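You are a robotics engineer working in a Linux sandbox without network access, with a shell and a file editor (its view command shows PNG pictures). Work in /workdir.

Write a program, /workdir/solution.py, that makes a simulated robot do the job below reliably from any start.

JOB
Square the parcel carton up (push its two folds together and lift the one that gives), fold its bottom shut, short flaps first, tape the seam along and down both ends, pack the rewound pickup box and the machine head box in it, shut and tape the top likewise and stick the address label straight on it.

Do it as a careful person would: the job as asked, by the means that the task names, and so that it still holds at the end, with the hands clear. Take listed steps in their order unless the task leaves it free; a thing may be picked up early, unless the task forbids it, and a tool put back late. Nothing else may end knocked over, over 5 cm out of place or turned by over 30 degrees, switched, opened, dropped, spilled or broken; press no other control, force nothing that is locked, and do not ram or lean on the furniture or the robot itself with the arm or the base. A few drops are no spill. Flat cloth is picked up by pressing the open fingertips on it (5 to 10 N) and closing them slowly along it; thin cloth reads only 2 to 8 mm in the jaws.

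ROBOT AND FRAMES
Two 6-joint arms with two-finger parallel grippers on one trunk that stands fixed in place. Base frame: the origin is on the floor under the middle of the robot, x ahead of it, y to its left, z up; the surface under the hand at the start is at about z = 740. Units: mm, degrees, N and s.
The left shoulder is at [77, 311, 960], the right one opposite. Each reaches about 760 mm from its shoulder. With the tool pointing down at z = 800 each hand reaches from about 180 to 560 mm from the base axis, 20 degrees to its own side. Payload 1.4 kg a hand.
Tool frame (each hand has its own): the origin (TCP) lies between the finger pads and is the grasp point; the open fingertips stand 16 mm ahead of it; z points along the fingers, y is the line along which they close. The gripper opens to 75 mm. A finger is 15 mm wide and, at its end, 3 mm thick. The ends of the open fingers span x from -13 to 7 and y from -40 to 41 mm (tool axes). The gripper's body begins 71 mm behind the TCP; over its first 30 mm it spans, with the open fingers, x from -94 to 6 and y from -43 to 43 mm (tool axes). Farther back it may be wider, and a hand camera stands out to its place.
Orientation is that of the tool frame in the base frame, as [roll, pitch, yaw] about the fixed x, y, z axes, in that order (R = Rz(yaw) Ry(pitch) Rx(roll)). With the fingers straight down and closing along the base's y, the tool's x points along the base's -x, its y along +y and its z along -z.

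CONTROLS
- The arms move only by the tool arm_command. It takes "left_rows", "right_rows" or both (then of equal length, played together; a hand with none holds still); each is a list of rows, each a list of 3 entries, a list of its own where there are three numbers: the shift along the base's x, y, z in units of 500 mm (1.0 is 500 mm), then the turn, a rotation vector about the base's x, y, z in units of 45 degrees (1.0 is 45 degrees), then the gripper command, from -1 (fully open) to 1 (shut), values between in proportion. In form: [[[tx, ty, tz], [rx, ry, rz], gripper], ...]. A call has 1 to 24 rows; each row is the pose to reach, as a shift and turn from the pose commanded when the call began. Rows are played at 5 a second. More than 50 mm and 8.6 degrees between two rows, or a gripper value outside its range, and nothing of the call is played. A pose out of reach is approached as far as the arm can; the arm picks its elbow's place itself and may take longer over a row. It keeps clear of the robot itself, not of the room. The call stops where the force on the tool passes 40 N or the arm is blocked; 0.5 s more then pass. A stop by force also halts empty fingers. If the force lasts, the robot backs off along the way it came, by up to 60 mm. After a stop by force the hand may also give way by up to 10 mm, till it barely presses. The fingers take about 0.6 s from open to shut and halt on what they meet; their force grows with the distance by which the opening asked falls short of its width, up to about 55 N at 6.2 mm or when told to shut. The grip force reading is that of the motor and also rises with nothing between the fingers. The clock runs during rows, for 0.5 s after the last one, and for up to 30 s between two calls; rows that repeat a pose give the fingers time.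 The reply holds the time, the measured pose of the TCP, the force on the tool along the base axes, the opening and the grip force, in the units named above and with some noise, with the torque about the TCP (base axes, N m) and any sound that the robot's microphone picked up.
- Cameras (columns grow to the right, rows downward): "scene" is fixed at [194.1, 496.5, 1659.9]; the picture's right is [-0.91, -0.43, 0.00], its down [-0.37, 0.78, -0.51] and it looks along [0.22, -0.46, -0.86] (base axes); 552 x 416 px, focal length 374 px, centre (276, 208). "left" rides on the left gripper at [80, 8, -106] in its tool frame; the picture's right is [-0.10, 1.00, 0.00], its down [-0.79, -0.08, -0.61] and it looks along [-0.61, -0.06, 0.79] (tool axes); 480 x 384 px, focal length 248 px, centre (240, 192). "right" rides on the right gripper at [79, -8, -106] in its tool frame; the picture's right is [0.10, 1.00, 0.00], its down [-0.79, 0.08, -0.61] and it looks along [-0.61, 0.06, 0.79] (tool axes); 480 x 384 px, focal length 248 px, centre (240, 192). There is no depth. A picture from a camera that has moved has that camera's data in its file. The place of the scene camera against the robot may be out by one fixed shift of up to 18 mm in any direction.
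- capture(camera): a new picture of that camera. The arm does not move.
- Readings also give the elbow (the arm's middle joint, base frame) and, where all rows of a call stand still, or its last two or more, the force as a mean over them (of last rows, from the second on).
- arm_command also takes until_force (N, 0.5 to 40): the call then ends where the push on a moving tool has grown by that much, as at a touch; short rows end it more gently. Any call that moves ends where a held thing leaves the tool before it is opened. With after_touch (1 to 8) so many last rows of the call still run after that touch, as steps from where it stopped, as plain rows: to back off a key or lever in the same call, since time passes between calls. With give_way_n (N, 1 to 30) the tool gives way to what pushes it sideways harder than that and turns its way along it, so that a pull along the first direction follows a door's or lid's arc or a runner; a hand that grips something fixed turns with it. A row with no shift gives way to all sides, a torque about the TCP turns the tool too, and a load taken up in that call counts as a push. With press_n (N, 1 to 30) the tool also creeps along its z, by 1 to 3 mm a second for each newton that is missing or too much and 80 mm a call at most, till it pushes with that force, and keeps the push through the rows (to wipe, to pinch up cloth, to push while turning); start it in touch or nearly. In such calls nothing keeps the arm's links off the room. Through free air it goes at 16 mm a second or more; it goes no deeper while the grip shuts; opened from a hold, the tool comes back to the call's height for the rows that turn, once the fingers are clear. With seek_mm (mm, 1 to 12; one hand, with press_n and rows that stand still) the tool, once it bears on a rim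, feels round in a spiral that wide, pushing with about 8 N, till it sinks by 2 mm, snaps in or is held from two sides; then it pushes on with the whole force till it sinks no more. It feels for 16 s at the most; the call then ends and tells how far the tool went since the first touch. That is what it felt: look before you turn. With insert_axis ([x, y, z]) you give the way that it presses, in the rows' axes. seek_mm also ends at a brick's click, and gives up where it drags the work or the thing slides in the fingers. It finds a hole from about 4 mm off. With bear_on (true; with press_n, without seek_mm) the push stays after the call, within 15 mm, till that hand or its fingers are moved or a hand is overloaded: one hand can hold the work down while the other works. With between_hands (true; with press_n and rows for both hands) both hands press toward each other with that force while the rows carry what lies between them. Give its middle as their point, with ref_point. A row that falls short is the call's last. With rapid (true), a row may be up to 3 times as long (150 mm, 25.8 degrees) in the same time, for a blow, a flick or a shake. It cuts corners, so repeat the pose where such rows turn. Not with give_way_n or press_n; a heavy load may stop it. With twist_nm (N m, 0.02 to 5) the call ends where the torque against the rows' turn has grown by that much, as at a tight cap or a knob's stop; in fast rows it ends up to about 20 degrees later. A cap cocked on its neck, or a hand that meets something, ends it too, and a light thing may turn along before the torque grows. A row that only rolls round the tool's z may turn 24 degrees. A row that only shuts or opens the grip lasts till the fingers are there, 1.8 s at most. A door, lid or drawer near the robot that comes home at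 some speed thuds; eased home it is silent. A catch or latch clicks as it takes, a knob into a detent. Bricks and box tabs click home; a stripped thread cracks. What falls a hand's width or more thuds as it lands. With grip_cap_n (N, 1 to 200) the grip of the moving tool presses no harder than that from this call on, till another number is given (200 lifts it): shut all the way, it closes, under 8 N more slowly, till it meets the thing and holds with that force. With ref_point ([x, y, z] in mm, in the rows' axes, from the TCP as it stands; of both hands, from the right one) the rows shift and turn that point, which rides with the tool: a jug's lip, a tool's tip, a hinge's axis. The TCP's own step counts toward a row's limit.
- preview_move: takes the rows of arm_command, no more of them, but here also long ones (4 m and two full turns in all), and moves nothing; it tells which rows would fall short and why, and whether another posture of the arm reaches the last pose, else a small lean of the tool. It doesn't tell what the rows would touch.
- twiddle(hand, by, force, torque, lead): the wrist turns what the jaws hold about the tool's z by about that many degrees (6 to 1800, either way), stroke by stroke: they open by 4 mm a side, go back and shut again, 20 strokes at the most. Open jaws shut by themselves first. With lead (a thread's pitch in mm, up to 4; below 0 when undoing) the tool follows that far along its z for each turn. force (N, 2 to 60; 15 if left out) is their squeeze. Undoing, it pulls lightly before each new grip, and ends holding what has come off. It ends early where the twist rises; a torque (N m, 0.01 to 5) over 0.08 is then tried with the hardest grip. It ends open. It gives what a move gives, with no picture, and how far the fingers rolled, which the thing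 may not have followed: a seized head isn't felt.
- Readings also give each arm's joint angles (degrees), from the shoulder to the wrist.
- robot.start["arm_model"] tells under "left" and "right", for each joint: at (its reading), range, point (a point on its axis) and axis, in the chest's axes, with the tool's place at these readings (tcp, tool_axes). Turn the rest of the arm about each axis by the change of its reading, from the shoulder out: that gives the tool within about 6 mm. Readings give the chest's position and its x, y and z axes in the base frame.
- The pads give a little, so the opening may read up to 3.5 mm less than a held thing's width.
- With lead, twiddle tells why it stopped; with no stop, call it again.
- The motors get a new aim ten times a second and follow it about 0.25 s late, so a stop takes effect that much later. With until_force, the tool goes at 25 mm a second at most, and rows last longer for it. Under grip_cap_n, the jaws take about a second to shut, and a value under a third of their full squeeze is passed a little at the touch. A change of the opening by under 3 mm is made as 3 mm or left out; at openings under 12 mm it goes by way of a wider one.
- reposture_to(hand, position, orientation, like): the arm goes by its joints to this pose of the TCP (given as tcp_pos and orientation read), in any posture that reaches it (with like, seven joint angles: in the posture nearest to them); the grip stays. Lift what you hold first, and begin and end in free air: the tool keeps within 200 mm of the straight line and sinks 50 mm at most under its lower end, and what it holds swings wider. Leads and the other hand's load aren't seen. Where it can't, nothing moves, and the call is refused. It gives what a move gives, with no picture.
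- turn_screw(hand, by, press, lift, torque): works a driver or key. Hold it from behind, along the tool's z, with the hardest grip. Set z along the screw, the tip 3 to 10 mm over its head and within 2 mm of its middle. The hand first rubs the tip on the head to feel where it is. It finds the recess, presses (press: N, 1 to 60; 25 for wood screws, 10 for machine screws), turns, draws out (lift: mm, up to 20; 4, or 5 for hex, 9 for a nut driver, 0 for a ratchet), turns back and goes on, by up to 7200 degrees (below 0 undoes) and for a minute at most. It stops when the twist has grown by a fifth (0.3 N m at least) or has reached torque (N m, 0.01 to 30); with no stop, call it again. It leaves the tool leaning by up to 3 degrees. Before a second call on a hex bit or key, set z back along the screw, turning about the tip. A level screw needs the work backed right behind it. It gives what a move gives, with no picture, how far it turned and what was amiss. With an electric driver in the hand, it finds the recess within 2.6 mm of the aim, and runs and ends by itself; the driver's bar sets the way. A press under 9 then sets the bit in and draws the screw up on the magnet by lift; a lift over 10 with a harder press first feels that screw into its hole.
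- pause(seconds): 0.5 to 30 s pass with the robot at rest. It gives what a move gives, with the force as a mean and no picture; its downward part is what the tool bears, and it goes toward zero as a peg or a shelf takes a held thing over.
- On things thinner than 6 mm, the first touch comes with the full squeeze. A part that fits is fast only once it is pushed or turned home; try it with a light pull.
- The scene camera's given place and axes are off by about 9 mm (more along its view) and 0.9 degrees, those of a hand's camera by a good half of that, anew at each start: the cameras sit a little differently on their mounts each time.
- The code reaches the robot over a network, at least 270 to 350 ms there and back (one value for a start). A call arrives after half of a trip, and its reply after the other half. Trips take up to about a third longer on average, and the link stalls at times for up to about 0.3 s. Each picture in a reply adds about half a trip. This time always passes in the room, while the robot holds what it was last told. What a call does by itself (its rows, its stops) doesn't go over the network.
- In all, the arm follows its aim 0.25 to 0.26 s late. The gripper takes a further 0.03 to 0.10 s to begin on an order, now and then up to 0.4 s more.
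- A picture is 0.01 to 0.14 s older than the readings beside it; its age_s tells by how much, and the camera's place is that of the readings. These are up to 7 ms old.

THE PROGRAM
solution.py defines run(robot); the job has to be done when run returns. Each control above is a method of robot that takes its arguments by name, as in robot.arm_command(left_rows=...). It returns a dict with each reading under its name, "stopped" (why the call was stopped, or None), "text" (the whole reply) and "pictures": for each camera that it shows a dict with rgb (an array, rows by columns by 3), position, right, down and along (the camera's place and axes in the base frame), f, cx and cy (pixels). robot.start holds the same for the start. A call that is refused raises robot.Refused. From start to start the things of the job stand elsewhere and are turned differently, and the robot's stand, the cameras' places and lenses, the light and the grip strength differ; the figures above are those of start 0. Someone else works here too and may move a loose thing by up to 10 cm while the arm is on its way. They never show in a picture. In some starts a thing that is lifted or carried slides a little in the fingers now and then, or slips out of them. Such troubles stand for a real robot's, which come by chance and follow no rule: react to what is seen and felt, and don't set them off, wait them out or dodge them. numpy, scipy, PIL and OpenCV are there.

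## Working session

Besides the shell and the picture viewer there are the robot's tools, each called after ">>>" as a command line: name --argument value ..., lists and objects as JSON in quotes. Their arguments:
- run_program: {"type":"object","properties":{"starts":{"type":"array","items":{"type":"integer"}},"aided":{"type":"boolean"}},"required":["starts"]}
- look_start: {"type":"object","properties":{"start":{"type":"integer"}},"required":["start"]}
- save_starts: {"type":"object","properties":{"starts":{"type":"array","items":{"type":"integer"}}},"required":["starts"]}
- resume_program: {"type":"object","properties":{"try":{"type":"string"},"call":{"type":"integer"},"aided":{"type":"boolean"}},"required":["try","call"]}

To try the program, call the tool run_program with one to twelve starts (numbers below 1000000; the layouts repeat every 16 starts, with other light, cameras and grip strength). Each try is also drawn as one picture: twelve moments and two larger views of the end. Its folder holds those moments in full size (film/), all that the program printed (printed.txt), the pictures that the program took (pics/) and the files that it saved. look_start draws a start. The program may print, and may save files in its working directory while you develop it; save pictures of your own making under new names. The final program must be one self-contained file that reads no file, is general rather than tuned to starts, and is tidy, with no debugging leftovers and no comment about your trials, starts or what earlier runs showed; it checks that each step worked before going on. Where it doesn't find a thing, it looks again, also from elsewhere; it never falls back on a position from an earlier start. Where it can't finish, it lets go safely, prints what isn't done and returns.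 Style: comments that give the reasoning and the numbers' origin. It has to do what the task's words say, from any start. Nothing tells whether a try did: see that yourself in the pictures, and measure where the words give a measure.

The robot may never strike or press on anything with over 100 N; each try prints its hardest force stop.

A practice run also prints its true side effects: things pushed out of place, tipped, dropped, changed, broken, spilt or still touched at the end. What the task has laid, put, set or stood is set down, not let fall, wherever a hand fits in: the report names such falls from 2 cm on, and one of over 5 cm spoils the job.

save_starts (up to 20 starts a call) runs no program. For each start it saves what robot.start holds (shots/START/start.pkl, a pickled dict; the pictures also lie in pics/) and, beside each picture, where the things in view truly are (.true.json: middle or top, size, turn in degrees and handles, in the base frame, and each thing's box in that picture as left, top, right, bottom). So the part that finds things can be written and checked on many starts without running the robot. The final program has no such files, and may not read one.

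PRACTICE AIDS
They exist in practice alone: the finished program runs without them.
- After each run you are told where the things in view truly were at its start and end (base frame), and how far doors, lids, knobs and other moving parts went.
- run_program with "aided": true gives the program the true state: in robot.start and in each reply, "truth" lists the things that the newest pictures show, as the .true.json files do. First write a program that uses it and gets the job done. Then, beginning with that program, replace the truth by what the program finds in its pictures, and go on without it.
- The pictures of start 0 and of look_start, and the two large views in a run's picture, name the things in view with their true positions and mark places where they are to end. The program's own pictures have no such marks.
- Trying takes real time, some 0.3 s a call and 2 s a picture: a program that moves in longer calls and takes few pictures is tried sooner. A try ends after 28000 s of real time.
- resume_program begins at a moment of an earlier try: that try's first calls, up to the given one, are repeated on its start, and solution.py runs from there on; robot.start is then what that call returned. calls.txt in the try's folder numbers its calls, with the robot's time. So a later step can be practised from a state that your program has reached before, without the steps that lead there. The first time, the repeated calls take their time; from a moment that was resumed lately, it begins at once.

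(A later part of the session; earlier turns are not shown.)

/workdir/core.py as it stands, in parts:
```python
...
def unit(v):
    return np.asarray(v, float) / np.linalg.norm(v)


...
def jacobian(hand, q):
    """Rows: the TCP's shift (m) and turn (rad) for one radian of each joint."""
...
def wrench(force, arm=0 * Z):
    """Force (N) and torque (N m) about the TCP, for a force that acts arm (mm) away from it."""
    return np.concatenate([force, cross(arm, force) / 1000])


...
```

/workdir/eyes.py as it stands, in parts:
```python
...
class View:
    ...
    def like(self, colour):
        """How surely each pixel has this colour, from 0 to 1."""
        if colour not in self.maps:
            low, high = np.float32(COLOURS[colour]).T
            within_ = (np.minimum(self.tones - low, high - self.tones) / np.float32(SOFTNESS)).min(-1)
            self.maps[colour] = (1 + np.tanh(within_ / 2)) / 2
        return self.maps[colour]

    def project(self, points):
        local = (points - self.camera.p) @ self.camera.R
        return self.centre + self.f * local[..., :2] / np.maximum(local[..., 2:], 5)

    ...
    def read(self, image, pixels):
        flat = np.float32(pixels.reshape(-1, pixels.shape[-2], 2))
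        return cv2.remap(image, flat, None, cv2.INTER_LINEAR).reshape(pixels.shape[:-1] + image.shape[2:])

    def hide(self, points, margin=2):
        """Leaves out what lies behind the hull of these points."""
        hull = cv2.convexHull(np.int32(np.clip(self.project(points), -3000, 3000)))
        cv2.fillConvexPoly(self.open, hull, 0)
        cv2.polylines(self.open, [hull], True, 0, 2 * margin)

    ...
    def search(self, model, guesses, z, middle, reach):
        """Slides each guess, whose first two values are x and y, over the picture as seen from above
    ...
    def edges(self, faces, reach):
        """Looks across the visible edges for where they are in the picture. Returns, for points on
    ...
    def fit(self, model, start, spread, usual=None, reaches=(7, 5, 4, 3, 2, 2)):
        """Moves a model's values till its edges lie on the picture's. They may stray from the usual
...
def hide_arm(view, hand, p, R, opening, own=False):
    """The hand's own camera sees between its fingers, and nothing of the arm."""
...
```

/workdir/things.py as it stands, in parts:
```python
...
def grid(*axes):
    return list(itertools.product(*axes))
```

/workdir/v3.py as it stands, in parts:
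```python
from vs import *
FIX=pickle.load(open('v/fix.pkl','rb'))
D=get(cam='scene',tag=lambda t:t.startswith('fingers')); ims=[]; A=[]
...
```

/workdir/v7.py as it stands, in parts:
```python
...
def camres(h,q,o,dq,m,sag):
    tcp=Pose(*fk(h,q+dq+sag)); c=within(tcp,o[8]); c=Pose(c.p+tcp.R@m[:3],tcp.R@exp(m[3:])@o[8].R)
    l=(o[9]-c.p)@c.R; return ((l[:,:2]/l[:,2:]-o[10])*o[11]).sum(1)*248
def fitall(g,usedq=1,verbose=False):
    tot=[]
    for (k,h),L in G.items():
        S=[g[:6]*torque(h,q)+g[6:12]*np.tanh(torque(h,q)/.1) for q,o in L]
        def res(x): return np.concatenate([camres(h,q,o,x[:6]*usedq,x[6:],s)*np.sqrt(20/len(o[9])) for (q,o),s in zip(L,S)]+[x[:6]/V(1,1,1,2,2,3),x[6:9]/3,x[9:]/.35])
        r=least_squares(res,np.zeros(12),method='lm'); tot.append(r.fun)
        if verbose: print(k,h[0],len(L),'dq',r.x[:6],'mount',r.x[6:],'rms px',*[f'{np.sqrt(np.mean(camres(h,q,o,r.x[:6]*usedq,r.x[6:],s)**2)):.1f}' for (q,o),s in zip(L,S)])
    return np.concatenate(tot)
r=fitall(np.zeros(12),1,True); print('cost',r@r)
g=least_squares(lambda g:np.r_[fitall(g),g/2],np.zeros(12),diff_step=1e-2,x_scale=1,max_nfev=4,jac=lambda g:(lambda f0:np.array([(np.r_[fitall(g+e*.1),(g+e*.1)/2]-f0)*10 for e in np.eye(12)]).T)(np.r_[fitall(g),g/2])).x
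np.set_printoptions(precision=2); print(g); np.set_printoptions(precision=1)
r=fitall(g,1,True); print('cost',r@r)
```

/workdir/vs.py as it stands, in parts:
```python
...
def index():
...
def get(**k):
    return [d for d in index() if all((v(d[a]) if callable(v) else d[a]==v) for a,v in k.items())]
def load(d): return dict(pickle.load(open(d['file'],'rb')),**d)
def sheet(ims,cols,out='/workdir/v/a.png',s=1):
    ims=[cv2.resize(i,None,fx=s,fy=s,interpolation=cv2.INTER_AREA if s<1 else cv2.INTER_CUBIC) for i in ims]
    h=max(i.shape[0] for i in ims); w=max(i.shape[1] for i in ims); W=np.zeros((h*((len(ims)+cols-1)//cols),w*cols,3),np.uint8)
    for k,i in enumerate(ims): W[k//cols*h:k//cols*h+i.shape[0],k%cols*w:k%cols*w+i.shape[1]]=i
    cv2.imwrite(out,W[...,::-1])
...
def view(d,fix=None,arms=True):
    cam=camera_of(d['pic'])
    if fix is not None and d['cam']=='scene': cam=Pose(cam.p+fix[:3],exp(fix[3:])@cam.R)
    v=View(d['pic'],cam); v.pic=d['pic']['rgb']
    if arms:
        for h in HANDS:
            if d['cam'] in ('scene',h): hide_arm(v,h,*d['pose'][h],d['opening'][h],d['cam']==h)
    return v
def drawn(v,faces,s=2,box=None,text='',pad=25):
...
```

```bash
cd /workdir; python3 - <<'E'
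s=open('v7.py').read()
s=s.replace("l=(o[9]-c.p)@c.R; return ((l[:,:2]/l[:,2:]-o[10])*o[11]).sum(1)*248","l=(o[9]-c.p)@c.R; u=l[:,:2]/l[:,2:]; u=u*(1+m[6]/100+m[7]/100*(u*u).sum(1)[:,None])+m[8:10]/248; return ((u-o[10])*o[11]).sum(1)*248")
s=s.replace("exp(m[3:])","exp(m[3:6])").replace("x[9:]/.35])","x[9:12]/.35,x[12:]/V(3,6,3,3)])").replace("np.zeros(12),method","np.zeros(16),method")
s=s[:s.index("g=least_squares")]
s+="r=fitall(V(0,.3,.3,1,1,1,0,0,0,0,0,0));print(r@r)\nr=fitall(V(0,.3,.3,0,0,0,0,0,0,.5,.5,.5));print(r@r)\nr=fitall(V(0,.3,.3,0,0,0,0,0,0,0,0,0));print(r@r)\n"
open('v7.py','w').write(s)
E
time python3 v7.py
```

```text
1 r 6 dq [-1.6 -0.5 -0.3  2.8  1.3 -1.6] mount [-9.9  6.6  1.7  0.4 -0.8 -0.2  0.8 -6.5  8.3 -3.4] rms px 2.4 1.7 1.6 0.9 1.8 1.0
1 l 5 dq [ 0.8  0.9 -2.4  2.8 -0.9  4.1] mount [12.7  1.9 10.1 -0.6  1.8  0.  -1.3  5.8 -0.  -9.1] rms px 1.6 1.7 1.3 2.1 2.7
10 r 5 dq [-0.1 -1.7  4.1 -3.4 -2.6  2.5] mount [-12.7   2.1  -6.3  -1.1  -0.1  -0.   -0.8  -4.1   3.1   3.4] rms px 1.8 1.6 1.3 1.3 1.2
10 l 7 dq [-0.5  0.3  1.8 -3.8 -0.  -2.4] mount [ 4.6  9.1  5.1  0.1 -0.3 -0.3 -4.8 -1.3  7.6 -7.7] rms px 1.0 1.4 1.1 0.7 1.8 2.4 1.5
13 r 6 dq [-0.9  0.1  1.4 -1.7  1.  -1.1] mount [ -3.    0.8 -10.5  -0.2   0.1   0.    0.5   2.7   4.2   1.3] rms px 1.6 0.9 1.7 1.6 2.3 1.0
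13 l 4 dq [ 1.8  2.7 -4.3  4.3 -3.4  1.5] mount [ 3.   6.2  3.4 -0.6  0.3 -0.1  0.6  3.1 -2.7 -4.5] rms px 0.8 0.8 0.9 1.0
15 r 4 dq [-0.9  1.   2.6 -3.4  1.8  1.2] mount [  0.9  11.3 -15.9   0.4   0.2  -0.3   0.1   4.7   5.3  -1.2] rms px 1.7 2.5 3.0 2.6
2 r 5 dq [ 0.5 -1.1  2.6 -2.  -2.   6.6] mount [ 5.  -4.5 -7.3 -1.8  0.4  0.2 -0.1  1.  -6.3  1.6] rms px 2.5 1.5 1.5 1.6 1.4
2 l 6 dq [ 1.1  2.2 -3.   2.1 -2.5  1.4] mount [-4.1 -2.9 15.6 -0.5  0.8  0.1 -2.5 -0.5  3.2 -3.9] rms px 0.8 1.6 0.9 1.4 0.9 0.7
4 r 7 dq [-0.6  1.6  0.1 -3.   0.5 -0.3] mount [ 10.4  -0.8 -25.8   0.5   0.8  -0.    1.7   2.7  -2.9  -4.6] rms px 0.9 1.5 2.0 2.1 1.3 0.9 2.0
4 l 5 dq [ 0.9  4.3 -7.6  8.9  0.4  1.3] mount [ -6.3   8.7 -11.3   0.1   0.5  -0.3   6.9  -0.7  11.6  12.1] rms px 1.3 2.2 2.6 1.7 1.6
5 r 8 dq [ 0.2  2.2 -2.7  2.9  0.2  0.3] mount [ -0.1   8.6 -16.6  -2.9  -0.1   0.1   1.5   2.2   9.3  -0.4] rms px 2.4 5.1 2.3 2.9 3.3 5.0 2.9 2.3
5 l 4 dq [-0.8 -1.3  2.1 -1.9  0.2 -1.5] mount [-1.   4.9  1.6 -0.9  0.7 -0.2 -1.  -0.6  1.2 -3.3] rms px 1.2 1.1 0.7 0.6
7 r 4 dq [-0.1  0.5  0.5 -0.8 -1.5  4.3] mount [-0.4 -1.6  0.9 -0.4  0.2  0.1 -2.4  0.3 -1.9 -4.4] rms px 0.9 0.9 1.4 0.9
7 l 7 dq [ 0.8  1.6 -2.5  2.7 -1.9  1.4] mount [-4.2  8.2  5.4 -0.9  0.9 -0.2 -2.2  1.1  3.4 -5.5] rms px 1.0 1.5 2.2 0.9 1.4 1.6 0.9
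8 r 7 dq [ 0.8 -0.7  1.7 -3.1 -2.   1.6] mount [  6.4 -11.8  -6.9  -0.2   0.8   0.4  -0.    3.   -5.7  -4.4] rms px 1.0 1.2 2.4 0.6 2.1 2.0 3.0
8 l 8 dq [-0.7  1.3 -1.3 -0.   0.7 -2.7] mount [-2.6  4.2 -7.7 -0.8  0.1 -0.1 -1.7 -1.1  8.3 -1.3] rms px 1.5 0.7 1.6 1.6 2.3 1.6 1.4 1.3
12 r 8 dq [-1.1  1.2  0.2  0.2  2.7 -2. ] mount [ -5.1   4.9 -15.7   0.    0.4  -0.2   1.5  -2.4   4.5   8. ] rms px 1.4 2.5 1.6 3.2 4.5 2.8 3.9 4.6
14 r 7 dq [-0.6  2.3  0.9 -3.3  0.7 -2.6] mount [  4.2   3.3 -38.6  -0.    0.1  -0.2  -2.2   9.2   5.6   3.1] rms px 1.6 2.5 1.8 1.8 2.7 2.7 2.2
14 l 4 dq [ 2.6  6.1 -5.4  4.2 -2.7  3.6] mount [-3.8 -6.5 -9.6 -0.1  0.4  0.2 -0.2  1.5 -1.1  4.6] rms px 0.8 1.9 1.7 1.6
6 r 4 dq [ 0.4 -0.6  1.9 -1.8 -1.3  1.3] mount [-2.5 -0.7 -5.9 -0.2  0.1  0.   1.7 -0.  -2.6  1.3] rms px 0.6 0.8 1.0 0.8
cost 10529.026940713173
9981.181826651255
9454.462352885912
10052.02487838475
real	0m6.294s
user	0m6.838s
sys	0m0.042s
```

```bash
cd /workdir; cat > v4.py <<'E'
from vs import *
np.set_printoptions(precision=1,suppress=True,linewidth=200)
FIX=pickle.load(open('v/fix.pkl','rb'))
D=get(cam='scene',tag=lambda t:t.startswith('fingers')); ims=[]; O={}; B={}
for d in D:
    d=load(d); h=d['tag'].split()[1]; v=view(d,FIX[d['k']],False); p,R=d['pose'][h]; tip=p+R@TIP
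    if d['k'] not in B: B[d['k']]=view(load(get(tag='survey',k=d['k'],run=d['run'])[0]),None,False)
    v.open*=B[d['k']].like('grey')<.4
    hide_arm(v,OTHER[h],*d['pose'][OTHER[h]],75)
    m=functools.partial(finger_faces,tip[2],R)
    g=v.search(m,[(0,)],tip[2],tip,45)[0]
    v.hide(p+np.array(grid((-110,30),(-30,30),(-62,-140)))@R.T+V(*(g-tip)[:2],0),1)
    f=v.fit(m,g,(10,10,4),reaches=(4,3,2,2))
    e=V(*f.values[:2],tip[2])-tip; ray=unit(tip-v.camera.p); e-=ray*(e@ray); n=(v.edges(m(*f.values),2) or [[]]*5)[3]
    O.setdefault(d['k'],[]).append((h,tip,R,e,f,v.project(V(*f.values[:2],tip[2])),ray,np.sum(np.array(n)>.2)))
    ims.append(drawn(v,[m(*f.values)[:3]],3,'auto',f"{d['k']}{h[0]} {f.outline:.2f} {f.inside:.2f}"))
A=[];b=[];K=[]
for k in sorted(O):
    print(k,*[f"{h[0]}{(e@R).round().astype(int)[::2]}{f.outline:.1f}/{n}" for h,tip,R,e,f,uv,ray,n in O[k]])
    for h,tip,R,e,f,uv,ray,n in O[k]:
        if f.outline>.6 and n>=6:
            q=ik(h,tip-R@TIP,R)[0]; J=jacobian(h,q); t=J.T@wrench(-Z*8,R@V(-35,0,-110)); Pp=np.eye(3)-np.outer(ray,ray)
            A.append(Pp@np.c_[R[:,0],R[:,2],(J[:3]*t*17.45)[:,1:5],J[:3,0]*17.45*(1 if h=='left' else -1)]); b.append(e); K.append((k,h))
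A=np.vstack(A); b=np.concatenate(b)
for cols in [],[0,1],[0,1,2,3],[0,1,4,5],[0,1,2,3,4,5],[0,1,6]:
    x=np.linalg.lstsq(A[:,cols],b,rcond=None)[0]; r=(b-A[:,cols]@x).reshape(-1,3); print(cols,np.round(x,2).tolist(),'rms',np.sqrt((r**2).sum(1).mean()).round(1))
pickle.dump(O,open('v/fingers.pkl','wb'))
sheet(ims[2::4],8,s=.5)
E
python3 v4.py
```

```text
0 r[ -1 -30]0.0/0 r[  1 -13]0.4/6 r[-39 -26]0.0/0 l[-2  4]0.7/9 l[-3 -4]0.6/12 l[-10  -7]0.5/4
1 r[-8 -8]0.8/12 r[ -9 -10]0.9/14 r[-10 -20]0.8/6 l[-2  2]0.8/9 l[1 6]0.9/12 l[2 6]0.9/12
2 r[1 1]0.6/10 r[1 2]0.9/14 r[3 1]0.6/6 l[  1 -10]0.8/10 l[  0 -13]0.7/11 l[ -4 -13]0.5/5
4 r[ 5 -6]1.0/10 r[ 4 -7]0.8/10 r[ 5 -7]0.8/11 l[-10  -9]0.8/12 l[-7 -2]0.8/11 l[-4 13]0.7/7
5 r[-12 -10]0.7/10 r[ -9 -10]0.9/12 r[ -4 -17]0.8/12 l[7 4]0.8/10 l[ 1 -6]0.9/10 l[ 7 -4]0.9/7
6 r[ -5 -16]0.5/8 r[ -6 -11]0.6/12 r[-7 -9]0.5/7 l[-7 -8]0.8/10 l[1 1]0.6/5 l[-3 -6]0.7/8
7 r[-1 -1]0.8/13 r[ 5 -3]0.9/14 r[ 2 -1]0.9/10 l[  0 -14]0.9/14 l[-2 -9]0.8/11 l[-7 -9]0.7/12
8 r[  5 -18]0.4/9 r[58 -9]0.0/0 r[ -2 -14]0.5/9 l[-10 -21]0.5/5 l[ 2 -3]0.1/1 l[-49  13]0.0/0
9 r[ -3 -11]0.8/12 r[ -6 -15]0.8/6 r[  1 -30]0.2/2 l[2 4]1.0/8 l[-3 -2]0.8/10 l[ 2 -3]1.0/11
10 r[-8 -5]0.6/14 r[-12  -7]0.5/10 r[0 0]0.5/10 l[  2 -10]0.5/12 l[  2 -19]0.4/6 l[ -3 -23]0.4/5
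11 r[-8 -3]0.7/10 r[-9 -7]0.8/10 r[-4 -8]0.8/11 l[1 7]1.0/9 l[-3  1]0.8/10 l[-4  6]0.8/7
12 r[-10  -6]0.6/9 r[-5 -6]0.9/10 r[-5 -7]0.8/9 l[-4 -9]0.5/6 l[-8 -6]0.8/11 l[-7 -1]0.4/4
13 r[ 0 -9]0.8/12 r[ 1 -6]0.8/14 r[ 0 -8]0.7/14 l[9 7]0.9/10 l[3 5]0.8/12 l[-1 -2]0.8/14
14 r[ 2 -5]0.9/12 r[-1 -6]0.8/15 r[ 3 -2]1.0/12 l[ -2 -13]0.9/12 l[-9 -8]0.8/13 l[-12   0]0.5/10
15 r[-4 -5]0.8/12 r[ 1 -3]0.9/14 r[ 0 -9]0.9/14 l[5 7]0.9/12 l[1 3]0.9/12 l[-1  2]0.9/14
[] [] rms 9.4
[0, 1] [-1.63, -4.38] rms 8.2
[0, 1, 2, 3] [3.36, -3.69, -0.22, -0.26] rms 7.9
[0, 1, 4, 5] [0.4, -7.58, -6.9, -11.96] rms 7.8
[0, 1, 2, 3, 4, 5] [9.69, -7.0, 0.09, -1.17, -4.26, -11.35] rms 7.5
[0, 1, 6] [-0.88, -2.66, 0.56] rms 7.3
```

```bash
cd /workdir; wc -l core.py things.py eyes.py job.py aided.py vs.py; cat things.py
```

```text
   431 core.py
    87 things.py
   288 eyes.py
  1204 job.py
   144 aided.py
    56 vs.py
  2210 total
from core import *


# ---------------------------------------------------------------- the things

# Carton: half the distances between the walls' middle planes, half the walls' height, a flap.
HALF = V(111.75, 76.75, 50.5)
FLAP, CARD = 76.0, 3.5
SIDES = {'left': X, 'right': -X, 'near': Y, 'far': -Y}
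# From the walls' middle down to the table: on the open flaps, and on the shut bottom.
ON_FLAPS, ON_BOTTOM = HALF[2] + FLAP, HALF[2] + CARD


class Carton(namedtuple('Carton', 'c R foot skew')):
    """Middle of the walls and axes: x along the seam to the left, z out of the end being worked on.
    Skew is the sine of the angle by which the walls are out of square."""

    def at(self, x, y, z):
        return self.c + self.R @ V(x + y * self.skew, y, z)

    def top(self, x, y, z=0):
        return self.at(x, y, ON_BOTTOM - 1 + z)

    def flap(self, side, angle):
        """Middle of the hinge and axes: y out of the outer face, z up the flap. 90 degrees is shut."""
        n = SIDES[side]
        hinge = n * HALF + Z * (HALF[2] - 4 * abs(n[0]))  # the short flaps fold under the long ones
        up, out = Z * cos(angle) - n * sin(angle), n * cos(angle) + Z * sin(angle)
        return self.at(*hinge), self.R @ np.array([cross(out, up), out, up]).T

    def flap_box(self, side, angle):
        hinge, F = self.flap(side, angle)
        return Box(hinge + F[:, 2] * FLAP / 2, F, (144 if SIDES[side][0] else 214, 12, FLAP))

    def walls(self):
        return [Box(self.at(*(n * (HALF + 4) + Z * (HALF[2] - self.foot) / 2)), self.R,
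                    V(227, 157, HALF[2] + self.foot) * (1 - abs(n)) + 12 * abs(n)) for n in SIDES.values()]

    def block(self, flaps=FLAP):
        height = self.foot + HALF[2] + flaps
        return Box(self.at(0, 0, height / 2 - self.foot), self.R, (227 + 157 * abs(self.skew), 157, height))

    def pinch(self, side, angle, along, skew, sign, opening=0):
        """A grip on a long flap's faces, 20 mm from its edge."""
        hinge, F = self.flap(side, angle)
        z = self.R[:, 0] * sin(skew) - F[:, 2] * cos(skew)
        return Way(hinge + F[:, 2] * (FLAP - 20) + self.R[:, 0] * along, frame(z, sign * cross(F[:, 1], z)),
                   opening, FREE)


def tipped(edge, az, tilt, foot, skew):
    """The carton on its way from lying (0) to standing (90), about the edge that it rolls over."""
    R = exp(heading(az) * (tilt - 90)) @ Rz(az)
    return Carton(edge - Carton(0, R, foot, skew).at(0, HALF[1] + CARD / 2, -foot), R, foot, skew)


def tube(flat, angle):
    """What the carton takes up as it lies on its front wall (x to the right), its side walls at this angle."""
    shift, height = 150 * cos(angle), 150 * sin(angle) + 7
    return [Box(flat.p + flat.R @ V(shift / 2, 0, height / 2), flat.R, (227 + abs(shift), 2 * ON_FLAPS, height))]


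# The gun's frame lies in its roller: x from the handle to the nose, y toward the roll, z along the axle.
GUN_PARTS = [((-107, 60, 0), (110, 110, 58)), ((-30, 12, 0), (84, 50, 58)), ((-231, 34.5, 0), (128, 22, 32))]
GUN_BALLS = np.array([(-285, 34.5, 0, 20), (-250, 34.5, 0, 20), (-107, 60, 0, 58), (-50, 15, 0, 32), (0, 0, 0, 28)])
GUN_WEIGHT, GUN_MIDDLE, ROLLER = 4.4, V(-115, 50, 0), 11.0
BOX_WEIGHT = 2.0
GOODS = {'rewound pickup box': V(110, 52, 40), 'machine head box': V(125, 50, 35)}
LABEL = V(114, 76, 0)

Pose = namedtuple('Pose', 'p R')


def within(frame_, inner):
    return Pose(frame_.p + frame_.R @ inner.p, frame_.R @ inner.R)


def inverse(pose):
    return Pose(-pose.p @ pose.R, pose.R.T)


def gun_boxes(gun):
    return [Box(gun.p + gun.R @ V(*c), gun.R, size) for c, size in GUN_PARTS]


def grid(*axes):
    return list(itertools.product(*axes))
```

```bash
cd /workdir; cat eyes.py
```

```text
from things import *


# ---------------------------------------------------------------- seeing

# Ranges of log(red / green), log(blue / green) and log brightness. Each is taken against
# the table's green, which cancels the light and the camera's colour cast.
COLOURS = {'table': ((-.3, .075), (-.13, .13), (-1.5, .6)),
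           'card': ((.22, .66), (-.6, -.03), (-3, 1.2)),
           'orange': ((.42, 1.1), (-3, -.3), (-3, 1.2)),
           'rim': ((.27, 1.1), (-3, .03), (-3, 1.2)),
           'tape': ((.4, 1), (-3, -.55), (-3, 1.2)),
           'red': ((.68, 2), (-.25, .22), (-1.2, 1.2)),
           'purple': ((.27, 1.3), (.17, .9), (-3, 1.2)),
           'white': ((-.1, .28), (-.02, .4), (.2, 2)),
           'black': ((.04, .3), (.06, .5), (-4, -.15)),
           'grey': ((.06, .3), (.05, .5), (-4, .4)),
           'board': ((.06, .6), (-.6, .06), (-1.2, .8))}
SOFTNESS = V(.015, .02, .06)

# A convex flat piece of a thing. Faces of one patch show no edge between them.
Face = namedtuple('Face', 'corners colour patch')
Fit = namedtuple('Fit', 'values outline inside seen score')


def prism(pose, outline, low, high, colour, patch):
    """Top and sides of an upright prism."""
    top, foot = (pose.p + np.c_[outline, np.full(len(outline), z)] @ pose.R.T for z in (high, low))
    sides = [np.array([top[i - 1], top[i], foot[i], foot[i - 1]]) for i in range(len(top) * (high > low))]
    return [Face(corners, colour, patch) for corners in [top] + sides]


def oblong(x0, x1, y0, y1):
    return np.array([(x0, y0), (x1, y0), (x1, y1), (x0, y1)], float)


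def disc(x, y, radius):
    return np.array([(x + radius * cos(a), y + radius * sin(a)) for a in range(0, 360, 24)]) * 1.0


def placed(x, y, z, yaw):
    return Pose(V(x, y, z), Rz(yaw))


def carton_faces(carton, flaps, feet=(0, 0, 0, 0)):
    """Walls and flaps; feet are the angles of the flaps at the other end, while those are open."""
    shear = V(1, 0, 0), V(carton.skew, np.sqrt(1 - carton.skew ** 2), 0), Z
    panels = []
    for n, *angles in zip(SIDES.values(), flaps, feet):
        middle, along = n * HALF, cross(Z, n)
        wall, flap = (along * (abs(along) @ HALF + more) for more in (0, -4.75))
        panels.append([middle - wall, middle + wall, middle + wall, middle - wall] + np.outer((-1, -1, 1, 1), Z * HALF[2]))
        for end, angle in zip((1, -1), angles):
            if end > 0 or carton.foot == ON_FLAPS:
                hinge = middle + Z * end * (HALF[2] + (CARD - 8 * abs(n[0])) * max(sin(angle), 0) / 2)
                edge = hinge + (Z * end * cos(angle) - n * sin(angle)) * (FLAP - 2 * abs(n[0]))
                panels.append([hinge - flap, hinge + flap, edge + flap, edge - flap])
    if carton.foot == ON_BOTTOM:
        panels.append(np.c_[oblong(-1, 1, -1, 1) * HALF[:2], np.full(4, -ON_BOTTOM)])
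    return [Face(corners, 'card', k) for k, corners in enumerate(carton.c + np.array(panels) @ shear @ carton.R.T)]


def gun_faces(x, y, yaw):
    gun = placed(x, y, TABLE + 29, yaw)
    return (prism(gun, disc(-107, 60, 54.5), -25, 25, 'orange', 0) + prism(gun, disc(-107, 60, 37.3), 27, 27, 'red', 1)
            + prism(gun, oblong(-295, -175, 23.5, 45.5), -16, 16, 'red', 2))


def box_faces(name, z, x, y, yaw):
    (length, width, height), top = GOODS[name], placed(x, y, z, yaw)
    outline = oblong(-1, 1, -1, 1) * (length, width) / 2
    return (prism(top, outline, -height, 0, 'purple' if 'pickup' in name else 'rim', 0)
            + prism(top, outline - np.sign(outline) * 5, .3, .3, 'white', 1))


def feeder_faces(x, y, yaw):
    label = placed(x, y, TABLE + 87, yaw)
    return prism(label, oblong(-33, 85, -60, 60), -75, -1, 'black', 0) + prism(label, oblong(-57, 57, -38, 38), 0, 0, 'white', 1)


def finger_faces(z, R, x, y, turn):
    """The shut fingers, seen from their flat side, with their tip at x, y, z."""
    parts = [[(6, 16), (-4, 16), (-45, -25), (-45, -60), (8, -60)], [(-45, -25), (-62, -37), (-62, -60), (-45, -60)],
             [(-62, -37), (-92, -50), (-92, -60), (-62, -60)], oblong(-92, 8, -80, -60), oblong(-72, -16, -125, -80)]
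    return [Face(V(x, y, z) + (np.insert(part, 1, 0, 1) - TIP) @ (R @ exp(Y * turn)).T, 'grey', 0) for part in parts]


def leaflet_faces(x, y, yaw):
    return [Face(V(x, y, TABLE + 4) + np.array([(0, -210, 0), (0, 210, 0), (96, 210, 262), (96, -210, 262)]) @ Rz(yaw).T, 'white', 0)]


class View:
    """A picture, and where its camera is."""

    def __init__(self, picture, camera, green=None):
        self.camera, self.f = camera, picture['f']
        self.centre = V(picture['cx'], picture['cy']) - .5
        self.rgb = np.sqrt(picture['rgb'].astype(np.float32))
        logs = np.log(cv2.GaussianBlur(picture['rgb'].astype(np.float32), (0, 0), .7) + 4)
        r, g, b = np.moveaxis(logs, -1, 0)
        table = (2 * g - r - b > .2) & (g > r) & (g > np.log(50))
        self.green = np.median(logs[table], 0) if green is None or table.mean() > .08 else green
        r, g, b = np.moveaxis(logs - self.green, -1, 0)
        self.tones, self.maps = np.dstack([r - g, b - g, (r + g + b) / 3]), {}
        self.open = np.ones(r.shape, np.float32)

    def like(self, colour):
        """How surely each pixel has this colour, from 0 to 1."""
        if colour not in self.maps:
            low, high = np.float32(COLOURS[colour]).T
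            within_ = (np.minimum(self.tones - low, high - self.tones) / np.float32(SOFTNESS)).min(-1)
            self.maps[colour] = (1 + np.tanh(within_ / 2)) / 2
        return self.maps[colour]

    def project(self, points):
        local = (points - self.camera.p) @ self.camera.R
        return self.centre + self.f * local[..., :2] / np.maximum(local[..., 2:], 5)

    def rays(self, pixels):
        return np.concatenate([(pixels - self.centre) / self.f, np.ones_like(pixels[..., :1])], -1) @ self.camera.R.T

    def onto(self, points, z):
        """Where the lines of sight through these points meet a level."""
        rays = points - self.camera.p
        return self.camera.p + rays * (z - self.camera.p[2]) / np.minimum(rays[..., 2:], -1e-3)

    def read(self, image, pixels):
        flat = np.float32(pixels.reshape(-1, pixels.shape[-2], 2))
        return cv2.remap(image, flat, None, cv2.INTER_LINEAR).reshape(pixels.shape[:-1] + image.shape[2:])

    def hide(self, points, margin=2):
        """Leaves out what lies behind the hull of these points."""
        hull = cv2.convexHull(np.int32(np.clip(self.project(points), -3000, 3000)))
        cv2.fillConvexPoly(self.open, hull, 0)
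        cv2.polylines(self.open, [hull], True, 0, 2 * margin)

    def hit(self, faces, pixels):
        """The number of the face that shows at each pixel, or -1."""
        rays, found, nearest = self.rays(pixels), np.full(len(pixels), -1), np.zeros(len(pixels))
        for k, face in enumerate(faces):
            corners = face.corners - self.camera.p
            following = np.roll(corners, -1, 0)
            planes = corners[:, [1, 2, 0]] * following[:, [2, 0, 1]] - corners[:, [2, 0, 1]] * following[:, [1, 2, 0]]
            normal = planes.sum(0)
            away = normal @ corners[0]
            nearness = rays @ normal / (away + 1e-9)
            shows = (nearness > nearest) & (rays @ planes.T * away > 0).all(1)
            found[shows], nearest[shows] = k, nearness[shows]
        return found

    def search(self, model, guesses, z, middle, reach):
        """Slides each guess, whose first two values are x and y, over the picture as seen from above
        at this height. Returns them with their best x and y, the best one first."""
        step, drawings = 3, []
        for guess in guesses:
            faces = sorted(model(*middle[:2], *guess), key=lambda face: face.corners[:, 2].mean())
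            drawings.append([(np.clip(self.onto(face.corners, z)[:, :2] - middle[:2], -600, 600), face.colour) for face in faces])
        every = np.vstack([corners for drawing in drawings for corners, _ in drawing])
        low, size, spare = every.min(0) - 15, np.int32((np.ptp(every, axis=0) + 30) / step), int(reach / step)
        xs, ys = (middle[i] + low[i] + step * np.arange(-spare, size[i] + spare) for i in (0, 1))
        pixels = self.project(np.dstack([*np.meshgrid(xs, ys), np.full((len(ys), len(xs)), z)]))
        colours = sorted({colour for _, colour in drawings[0]})
        seen = self.read(self.open, pixels)
        maps = cv2.merge([(self.read(self.like(colour), pixels) - .3) * seen for colour in colours])
        found = []
        for guess, drawing in zip(guesses, drawings):
            shape = np.zeros((size[1], size[0], len(colours)), np.float32)
            for corners, colour in drawing:
                cv2.fillConvexPoly(shape, np.int32((corners - low) / step * 16), [float(colour == c) for c in colours], shift=4)
            # Round the thing its colours must end.
            rim = cv2.dilate(shape.max(-1), np.ones((7, 7))) - shape.max(-1)
            _, score, _, at = cv2.minMaxLoc(cv2.matchTemplate(maps, shape - .5 * rim[..., None], cv2.TM_CCORR))
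            found.append((score, V(*middle[:2] + step * (np.array(at) - spare), *guess)))
        return [values for _, values in sorted(found, key=lambda pair: -pair[0])]

    def edges(self, faces, reach):
        """Looks across the visible edges for where they are in the picture. Returns, for points on
        them: their weights on the corners, normals, offsets, sureness, and whether colours part there."""
        corners = self.project(np.vstack([face.corners for face in faces]))
        counts = np.array([len(face.corners) for face in faces])
        owner, starts = np.repeat(np.arange(len(faces)), counts), np.cumsum(counts) - counts
        following = starts[owner] + (np.arange(len(owner)) + 1 - starts[owner]) % counts[owner]
        along = corners[following] - corners
        lengths = np.linalg.norm(along, axis=1) + 1e-6
        parts = np.clip(np.round(lengths / 8), 1, 24).astype(int)
        edge = np.repeat(np.arange(len(owner)), parts)
        share = (np.arange(len(edge)) - (np.cumsum(parts) - parts)[edge] + .5) / parts[edge]
        points, tangents = corners[edge] + along[edge] * share[:, None], (along / lengths[:, None])[edge]
        normals = tangents[:, ::-1] * (1, -1)
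        middles = np.add.reduceat(corners, starts) / counts[:, None]
        normals *= np.sign(((points - middles[owner[edge]]) * normals).sum(1))[:, None]
        inner, outer = self.hit(faces, np.vstack([points - normals * .2, points + normals * 1.2])).reshape(2, -1)
        patches, colours = (np.array([face[i] for face in faces] + [end]) for i, end in ((2, -1), (1, '')))
        keep = ((inner == owner[edge]) & (patches[inner] != patches[outer]) & (lengths[edge] > 3)
                & (self.read(self.open, points[None])[0] > .99))
        # An edge that lies on another face is left to the face in front, whose own edge it is.
        edge, share, points, tangents, normals, inner, outer = (a[keep] for a in (edge, share, points, tangents, normals, inner, outer))
        if not len(edge):
            return None
        offsets = np.arange(-reach - 3, reach + 3.1, .5)
        spread = np.minimum(lengths / parts, 8)[edge, None, None, None] * V(-.37, -.12, .12, .37)[:, None, None]
        pixels = points[:, None, None] + normals[:, None, None] * offsets[:, None] + tangents[:, None, None] * spread

        def sides(profile, near, far):
            n = len(offsets) - 12
            return [np.mean([profile[:, 6 + sign * k:6 + sign * k + n] for k in range(near, far + 1)], 0) for sign in (-1, 1)]

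        contrast = np.linalg.norm(np.subtract(*sides(self.read(self.rgb, pixels).mean(1), 1, 3)), axis=-1)
        own = np.zeros(pixels.shape[::2])
        for colour in set(colours[inner]):
            own[colours[inner] == colour] = self.read(self.like(colour), pixels[colours[inner] == colour]).mean(1)
        (inside, outside), parting = sides(own, 2, 5), colours[inner] != colours[outer]
        sure = np.where(parting[:, None], inside * (1 - .85 * outside), np.minimum(inside, outside))
        sure *= contrast / (contrast + 1.5) * np.minimum(*sides(self.read(self.open, pixels).min(1), 1, 4))
        offsets = offsets[6:-6]
        best = np.argmax(sure * np.exp(-(offsets / reach) ** 2 / 2), 1)[:, None]
        around = np.clip(best + np.arange(-3, 4), 0, len(offsets) - 1)
        peak = np.take_along_axis(contrast, around, 1) ** 4 + 1e-9
        weights = np.zeros((len(edge), len(owner)))
        weights[np.arange(len(edge)), edge], weights[np.arange(len(edge)), following[edge]] = 1 - share, share
        return weights, normals, (offsets[around] * peak).sum(1) / peak.sum(1), np.take_along_axis(sure, best, 1)[:, 0], parting

    def fit(self, model, start, spread, usual=None, reaches=(7, 5, 4, 3, 2, 2)):
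        """Moves a model's values till its edges lie on the picture's. They may stray from the usual
        ones by about their spread."""
        def corners(values):
            return self.project(np.vstack([face.corners for face in model(*values)]))

        values, spread = np.array(start, float), np.array(spread, float)
        usual, outline = np.array(start if usual is None else usual, float), 0
        for reach in reaches:
            found = self.edges(model(*values), reach)
            if found is None:
                break
            weights, normals, offsets, sure, parting = found
            now = corners(values)
            J = np.array([((weights @ (corners(values + e * .2) - now)) * normals).sum(1) * 5 for e in np.eye(len(values))]).T
            # The card's thickness and the picture's blur widen every outline alike.
            J, prior = np.c_[J, parting], np.r_[spread, .3] ** -2.0
            change = np.zeros(len(prior))
            for scale in np.geomspace(reach, reach / 4, 5):
                weight = sure ** 2 / (1 + ((offsets - J @ change) / scale) ** 2) ** 2
                change = np.linalg.solve(J.T * weight @ J + np.diag(prior), J.T * weight @ offsets + prior * np.r_[usual - values, 0])
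            values += change[:-1]
            outline = ((sure > .2) & (abs(offsets - J @ change) < 1.2))[parting].sum() / max(parting.sum(), 8)
        return Fit(values, outline, *self.judge(model(*values)))

    def judge(self, faces):
        """The share of the faces that has its colour, the share that is in sight, and a score that
        grows with each pixel that they explain, by its colour and by being as bright as its face."""
        corners = self.project(np.vstack([face.corners for face in faces]))
        low, high = np.maximum(corners.min(0), -200), np.minimum(corners.max(0), 750)
        step = max(1, np.sqrt(abs(np.prod(high - low)) / 6000))
        pixels = np.dstack(np.meshgrid(*[np.arange(a, b + step, step) for a, b in zip(low, np.maximum(low, high))]))
        hit = self.hit(faces, pixels.reshape(-1, 2)).reshape(pixels.shape[:2])
        seen, bright = self.read(self.open, pixels) > .99, self.read(self.tones, pixels)[..., 2]
        likes = {colour: self.read(self.like(colour), pixels) for colour in {face.colour for face in faces}}
        right = uneven = 0
        for k, face in enumerate(faces):
            mine = seen & (hit == k)
            if mine.any():
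                right += likes[face.colour][mine].sum()
                uneven += (np.minimum(abs(bright[mine] - np.median(bright[mine])), .5) * likes[face.colour][mine]).sum()
        shown = (seen & (hit >= 0)).sum()
        return right / max(shown, 1), shown / max((hit >= 0).sum(), 1), (2 * right - shown - 1.5 * uneven) * step ** 2


def corners_of(box):
    return box.c + np.array(grid(*[(-.5, .5)] * 3)) * box.size @ box.R.T


def camera_of(picture):
    return Pose(np.array(picture['position'], float), np.array([picture[axis] for axis in ('right', 'down', 'along')], float).T)


def hide_arm(view, hand, p, R, opening, own=False):
    """The hand's own camera sees between its fingers, and nothing of the arm."""
    points = hand_points(hand, opening)[0]
    fingers = points[points[:, 2] > -71]
    for part in *(fingers[fingers[:, 1] * side >= 0] for side in (-1, 1)), np.array(grid((-94, 12), (-60, 60), (-66, -100))):
        view.hide(p + part @ R.T, 12 if own else 5)
    if not own:
        for box in arm_boxes(hand, p, R, opening)[4:6]:
            view.hide(corners_of(box), 5)
        links = ik(hand, p, R)[2]
        ball = np.array([v for v in grid(*[(-1, 0, 1)] * 3) if any(v)])
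        for a, b in (BASE[hand], links[0]), (links[0], links[3]), (links[3], links[4]), (links[4], links[5]):
            view.hide(np.vstack([end + 48 * ball / np.linalg.norm(ball, axis=1)[:, None] for end in (a, b)]), 3)
```

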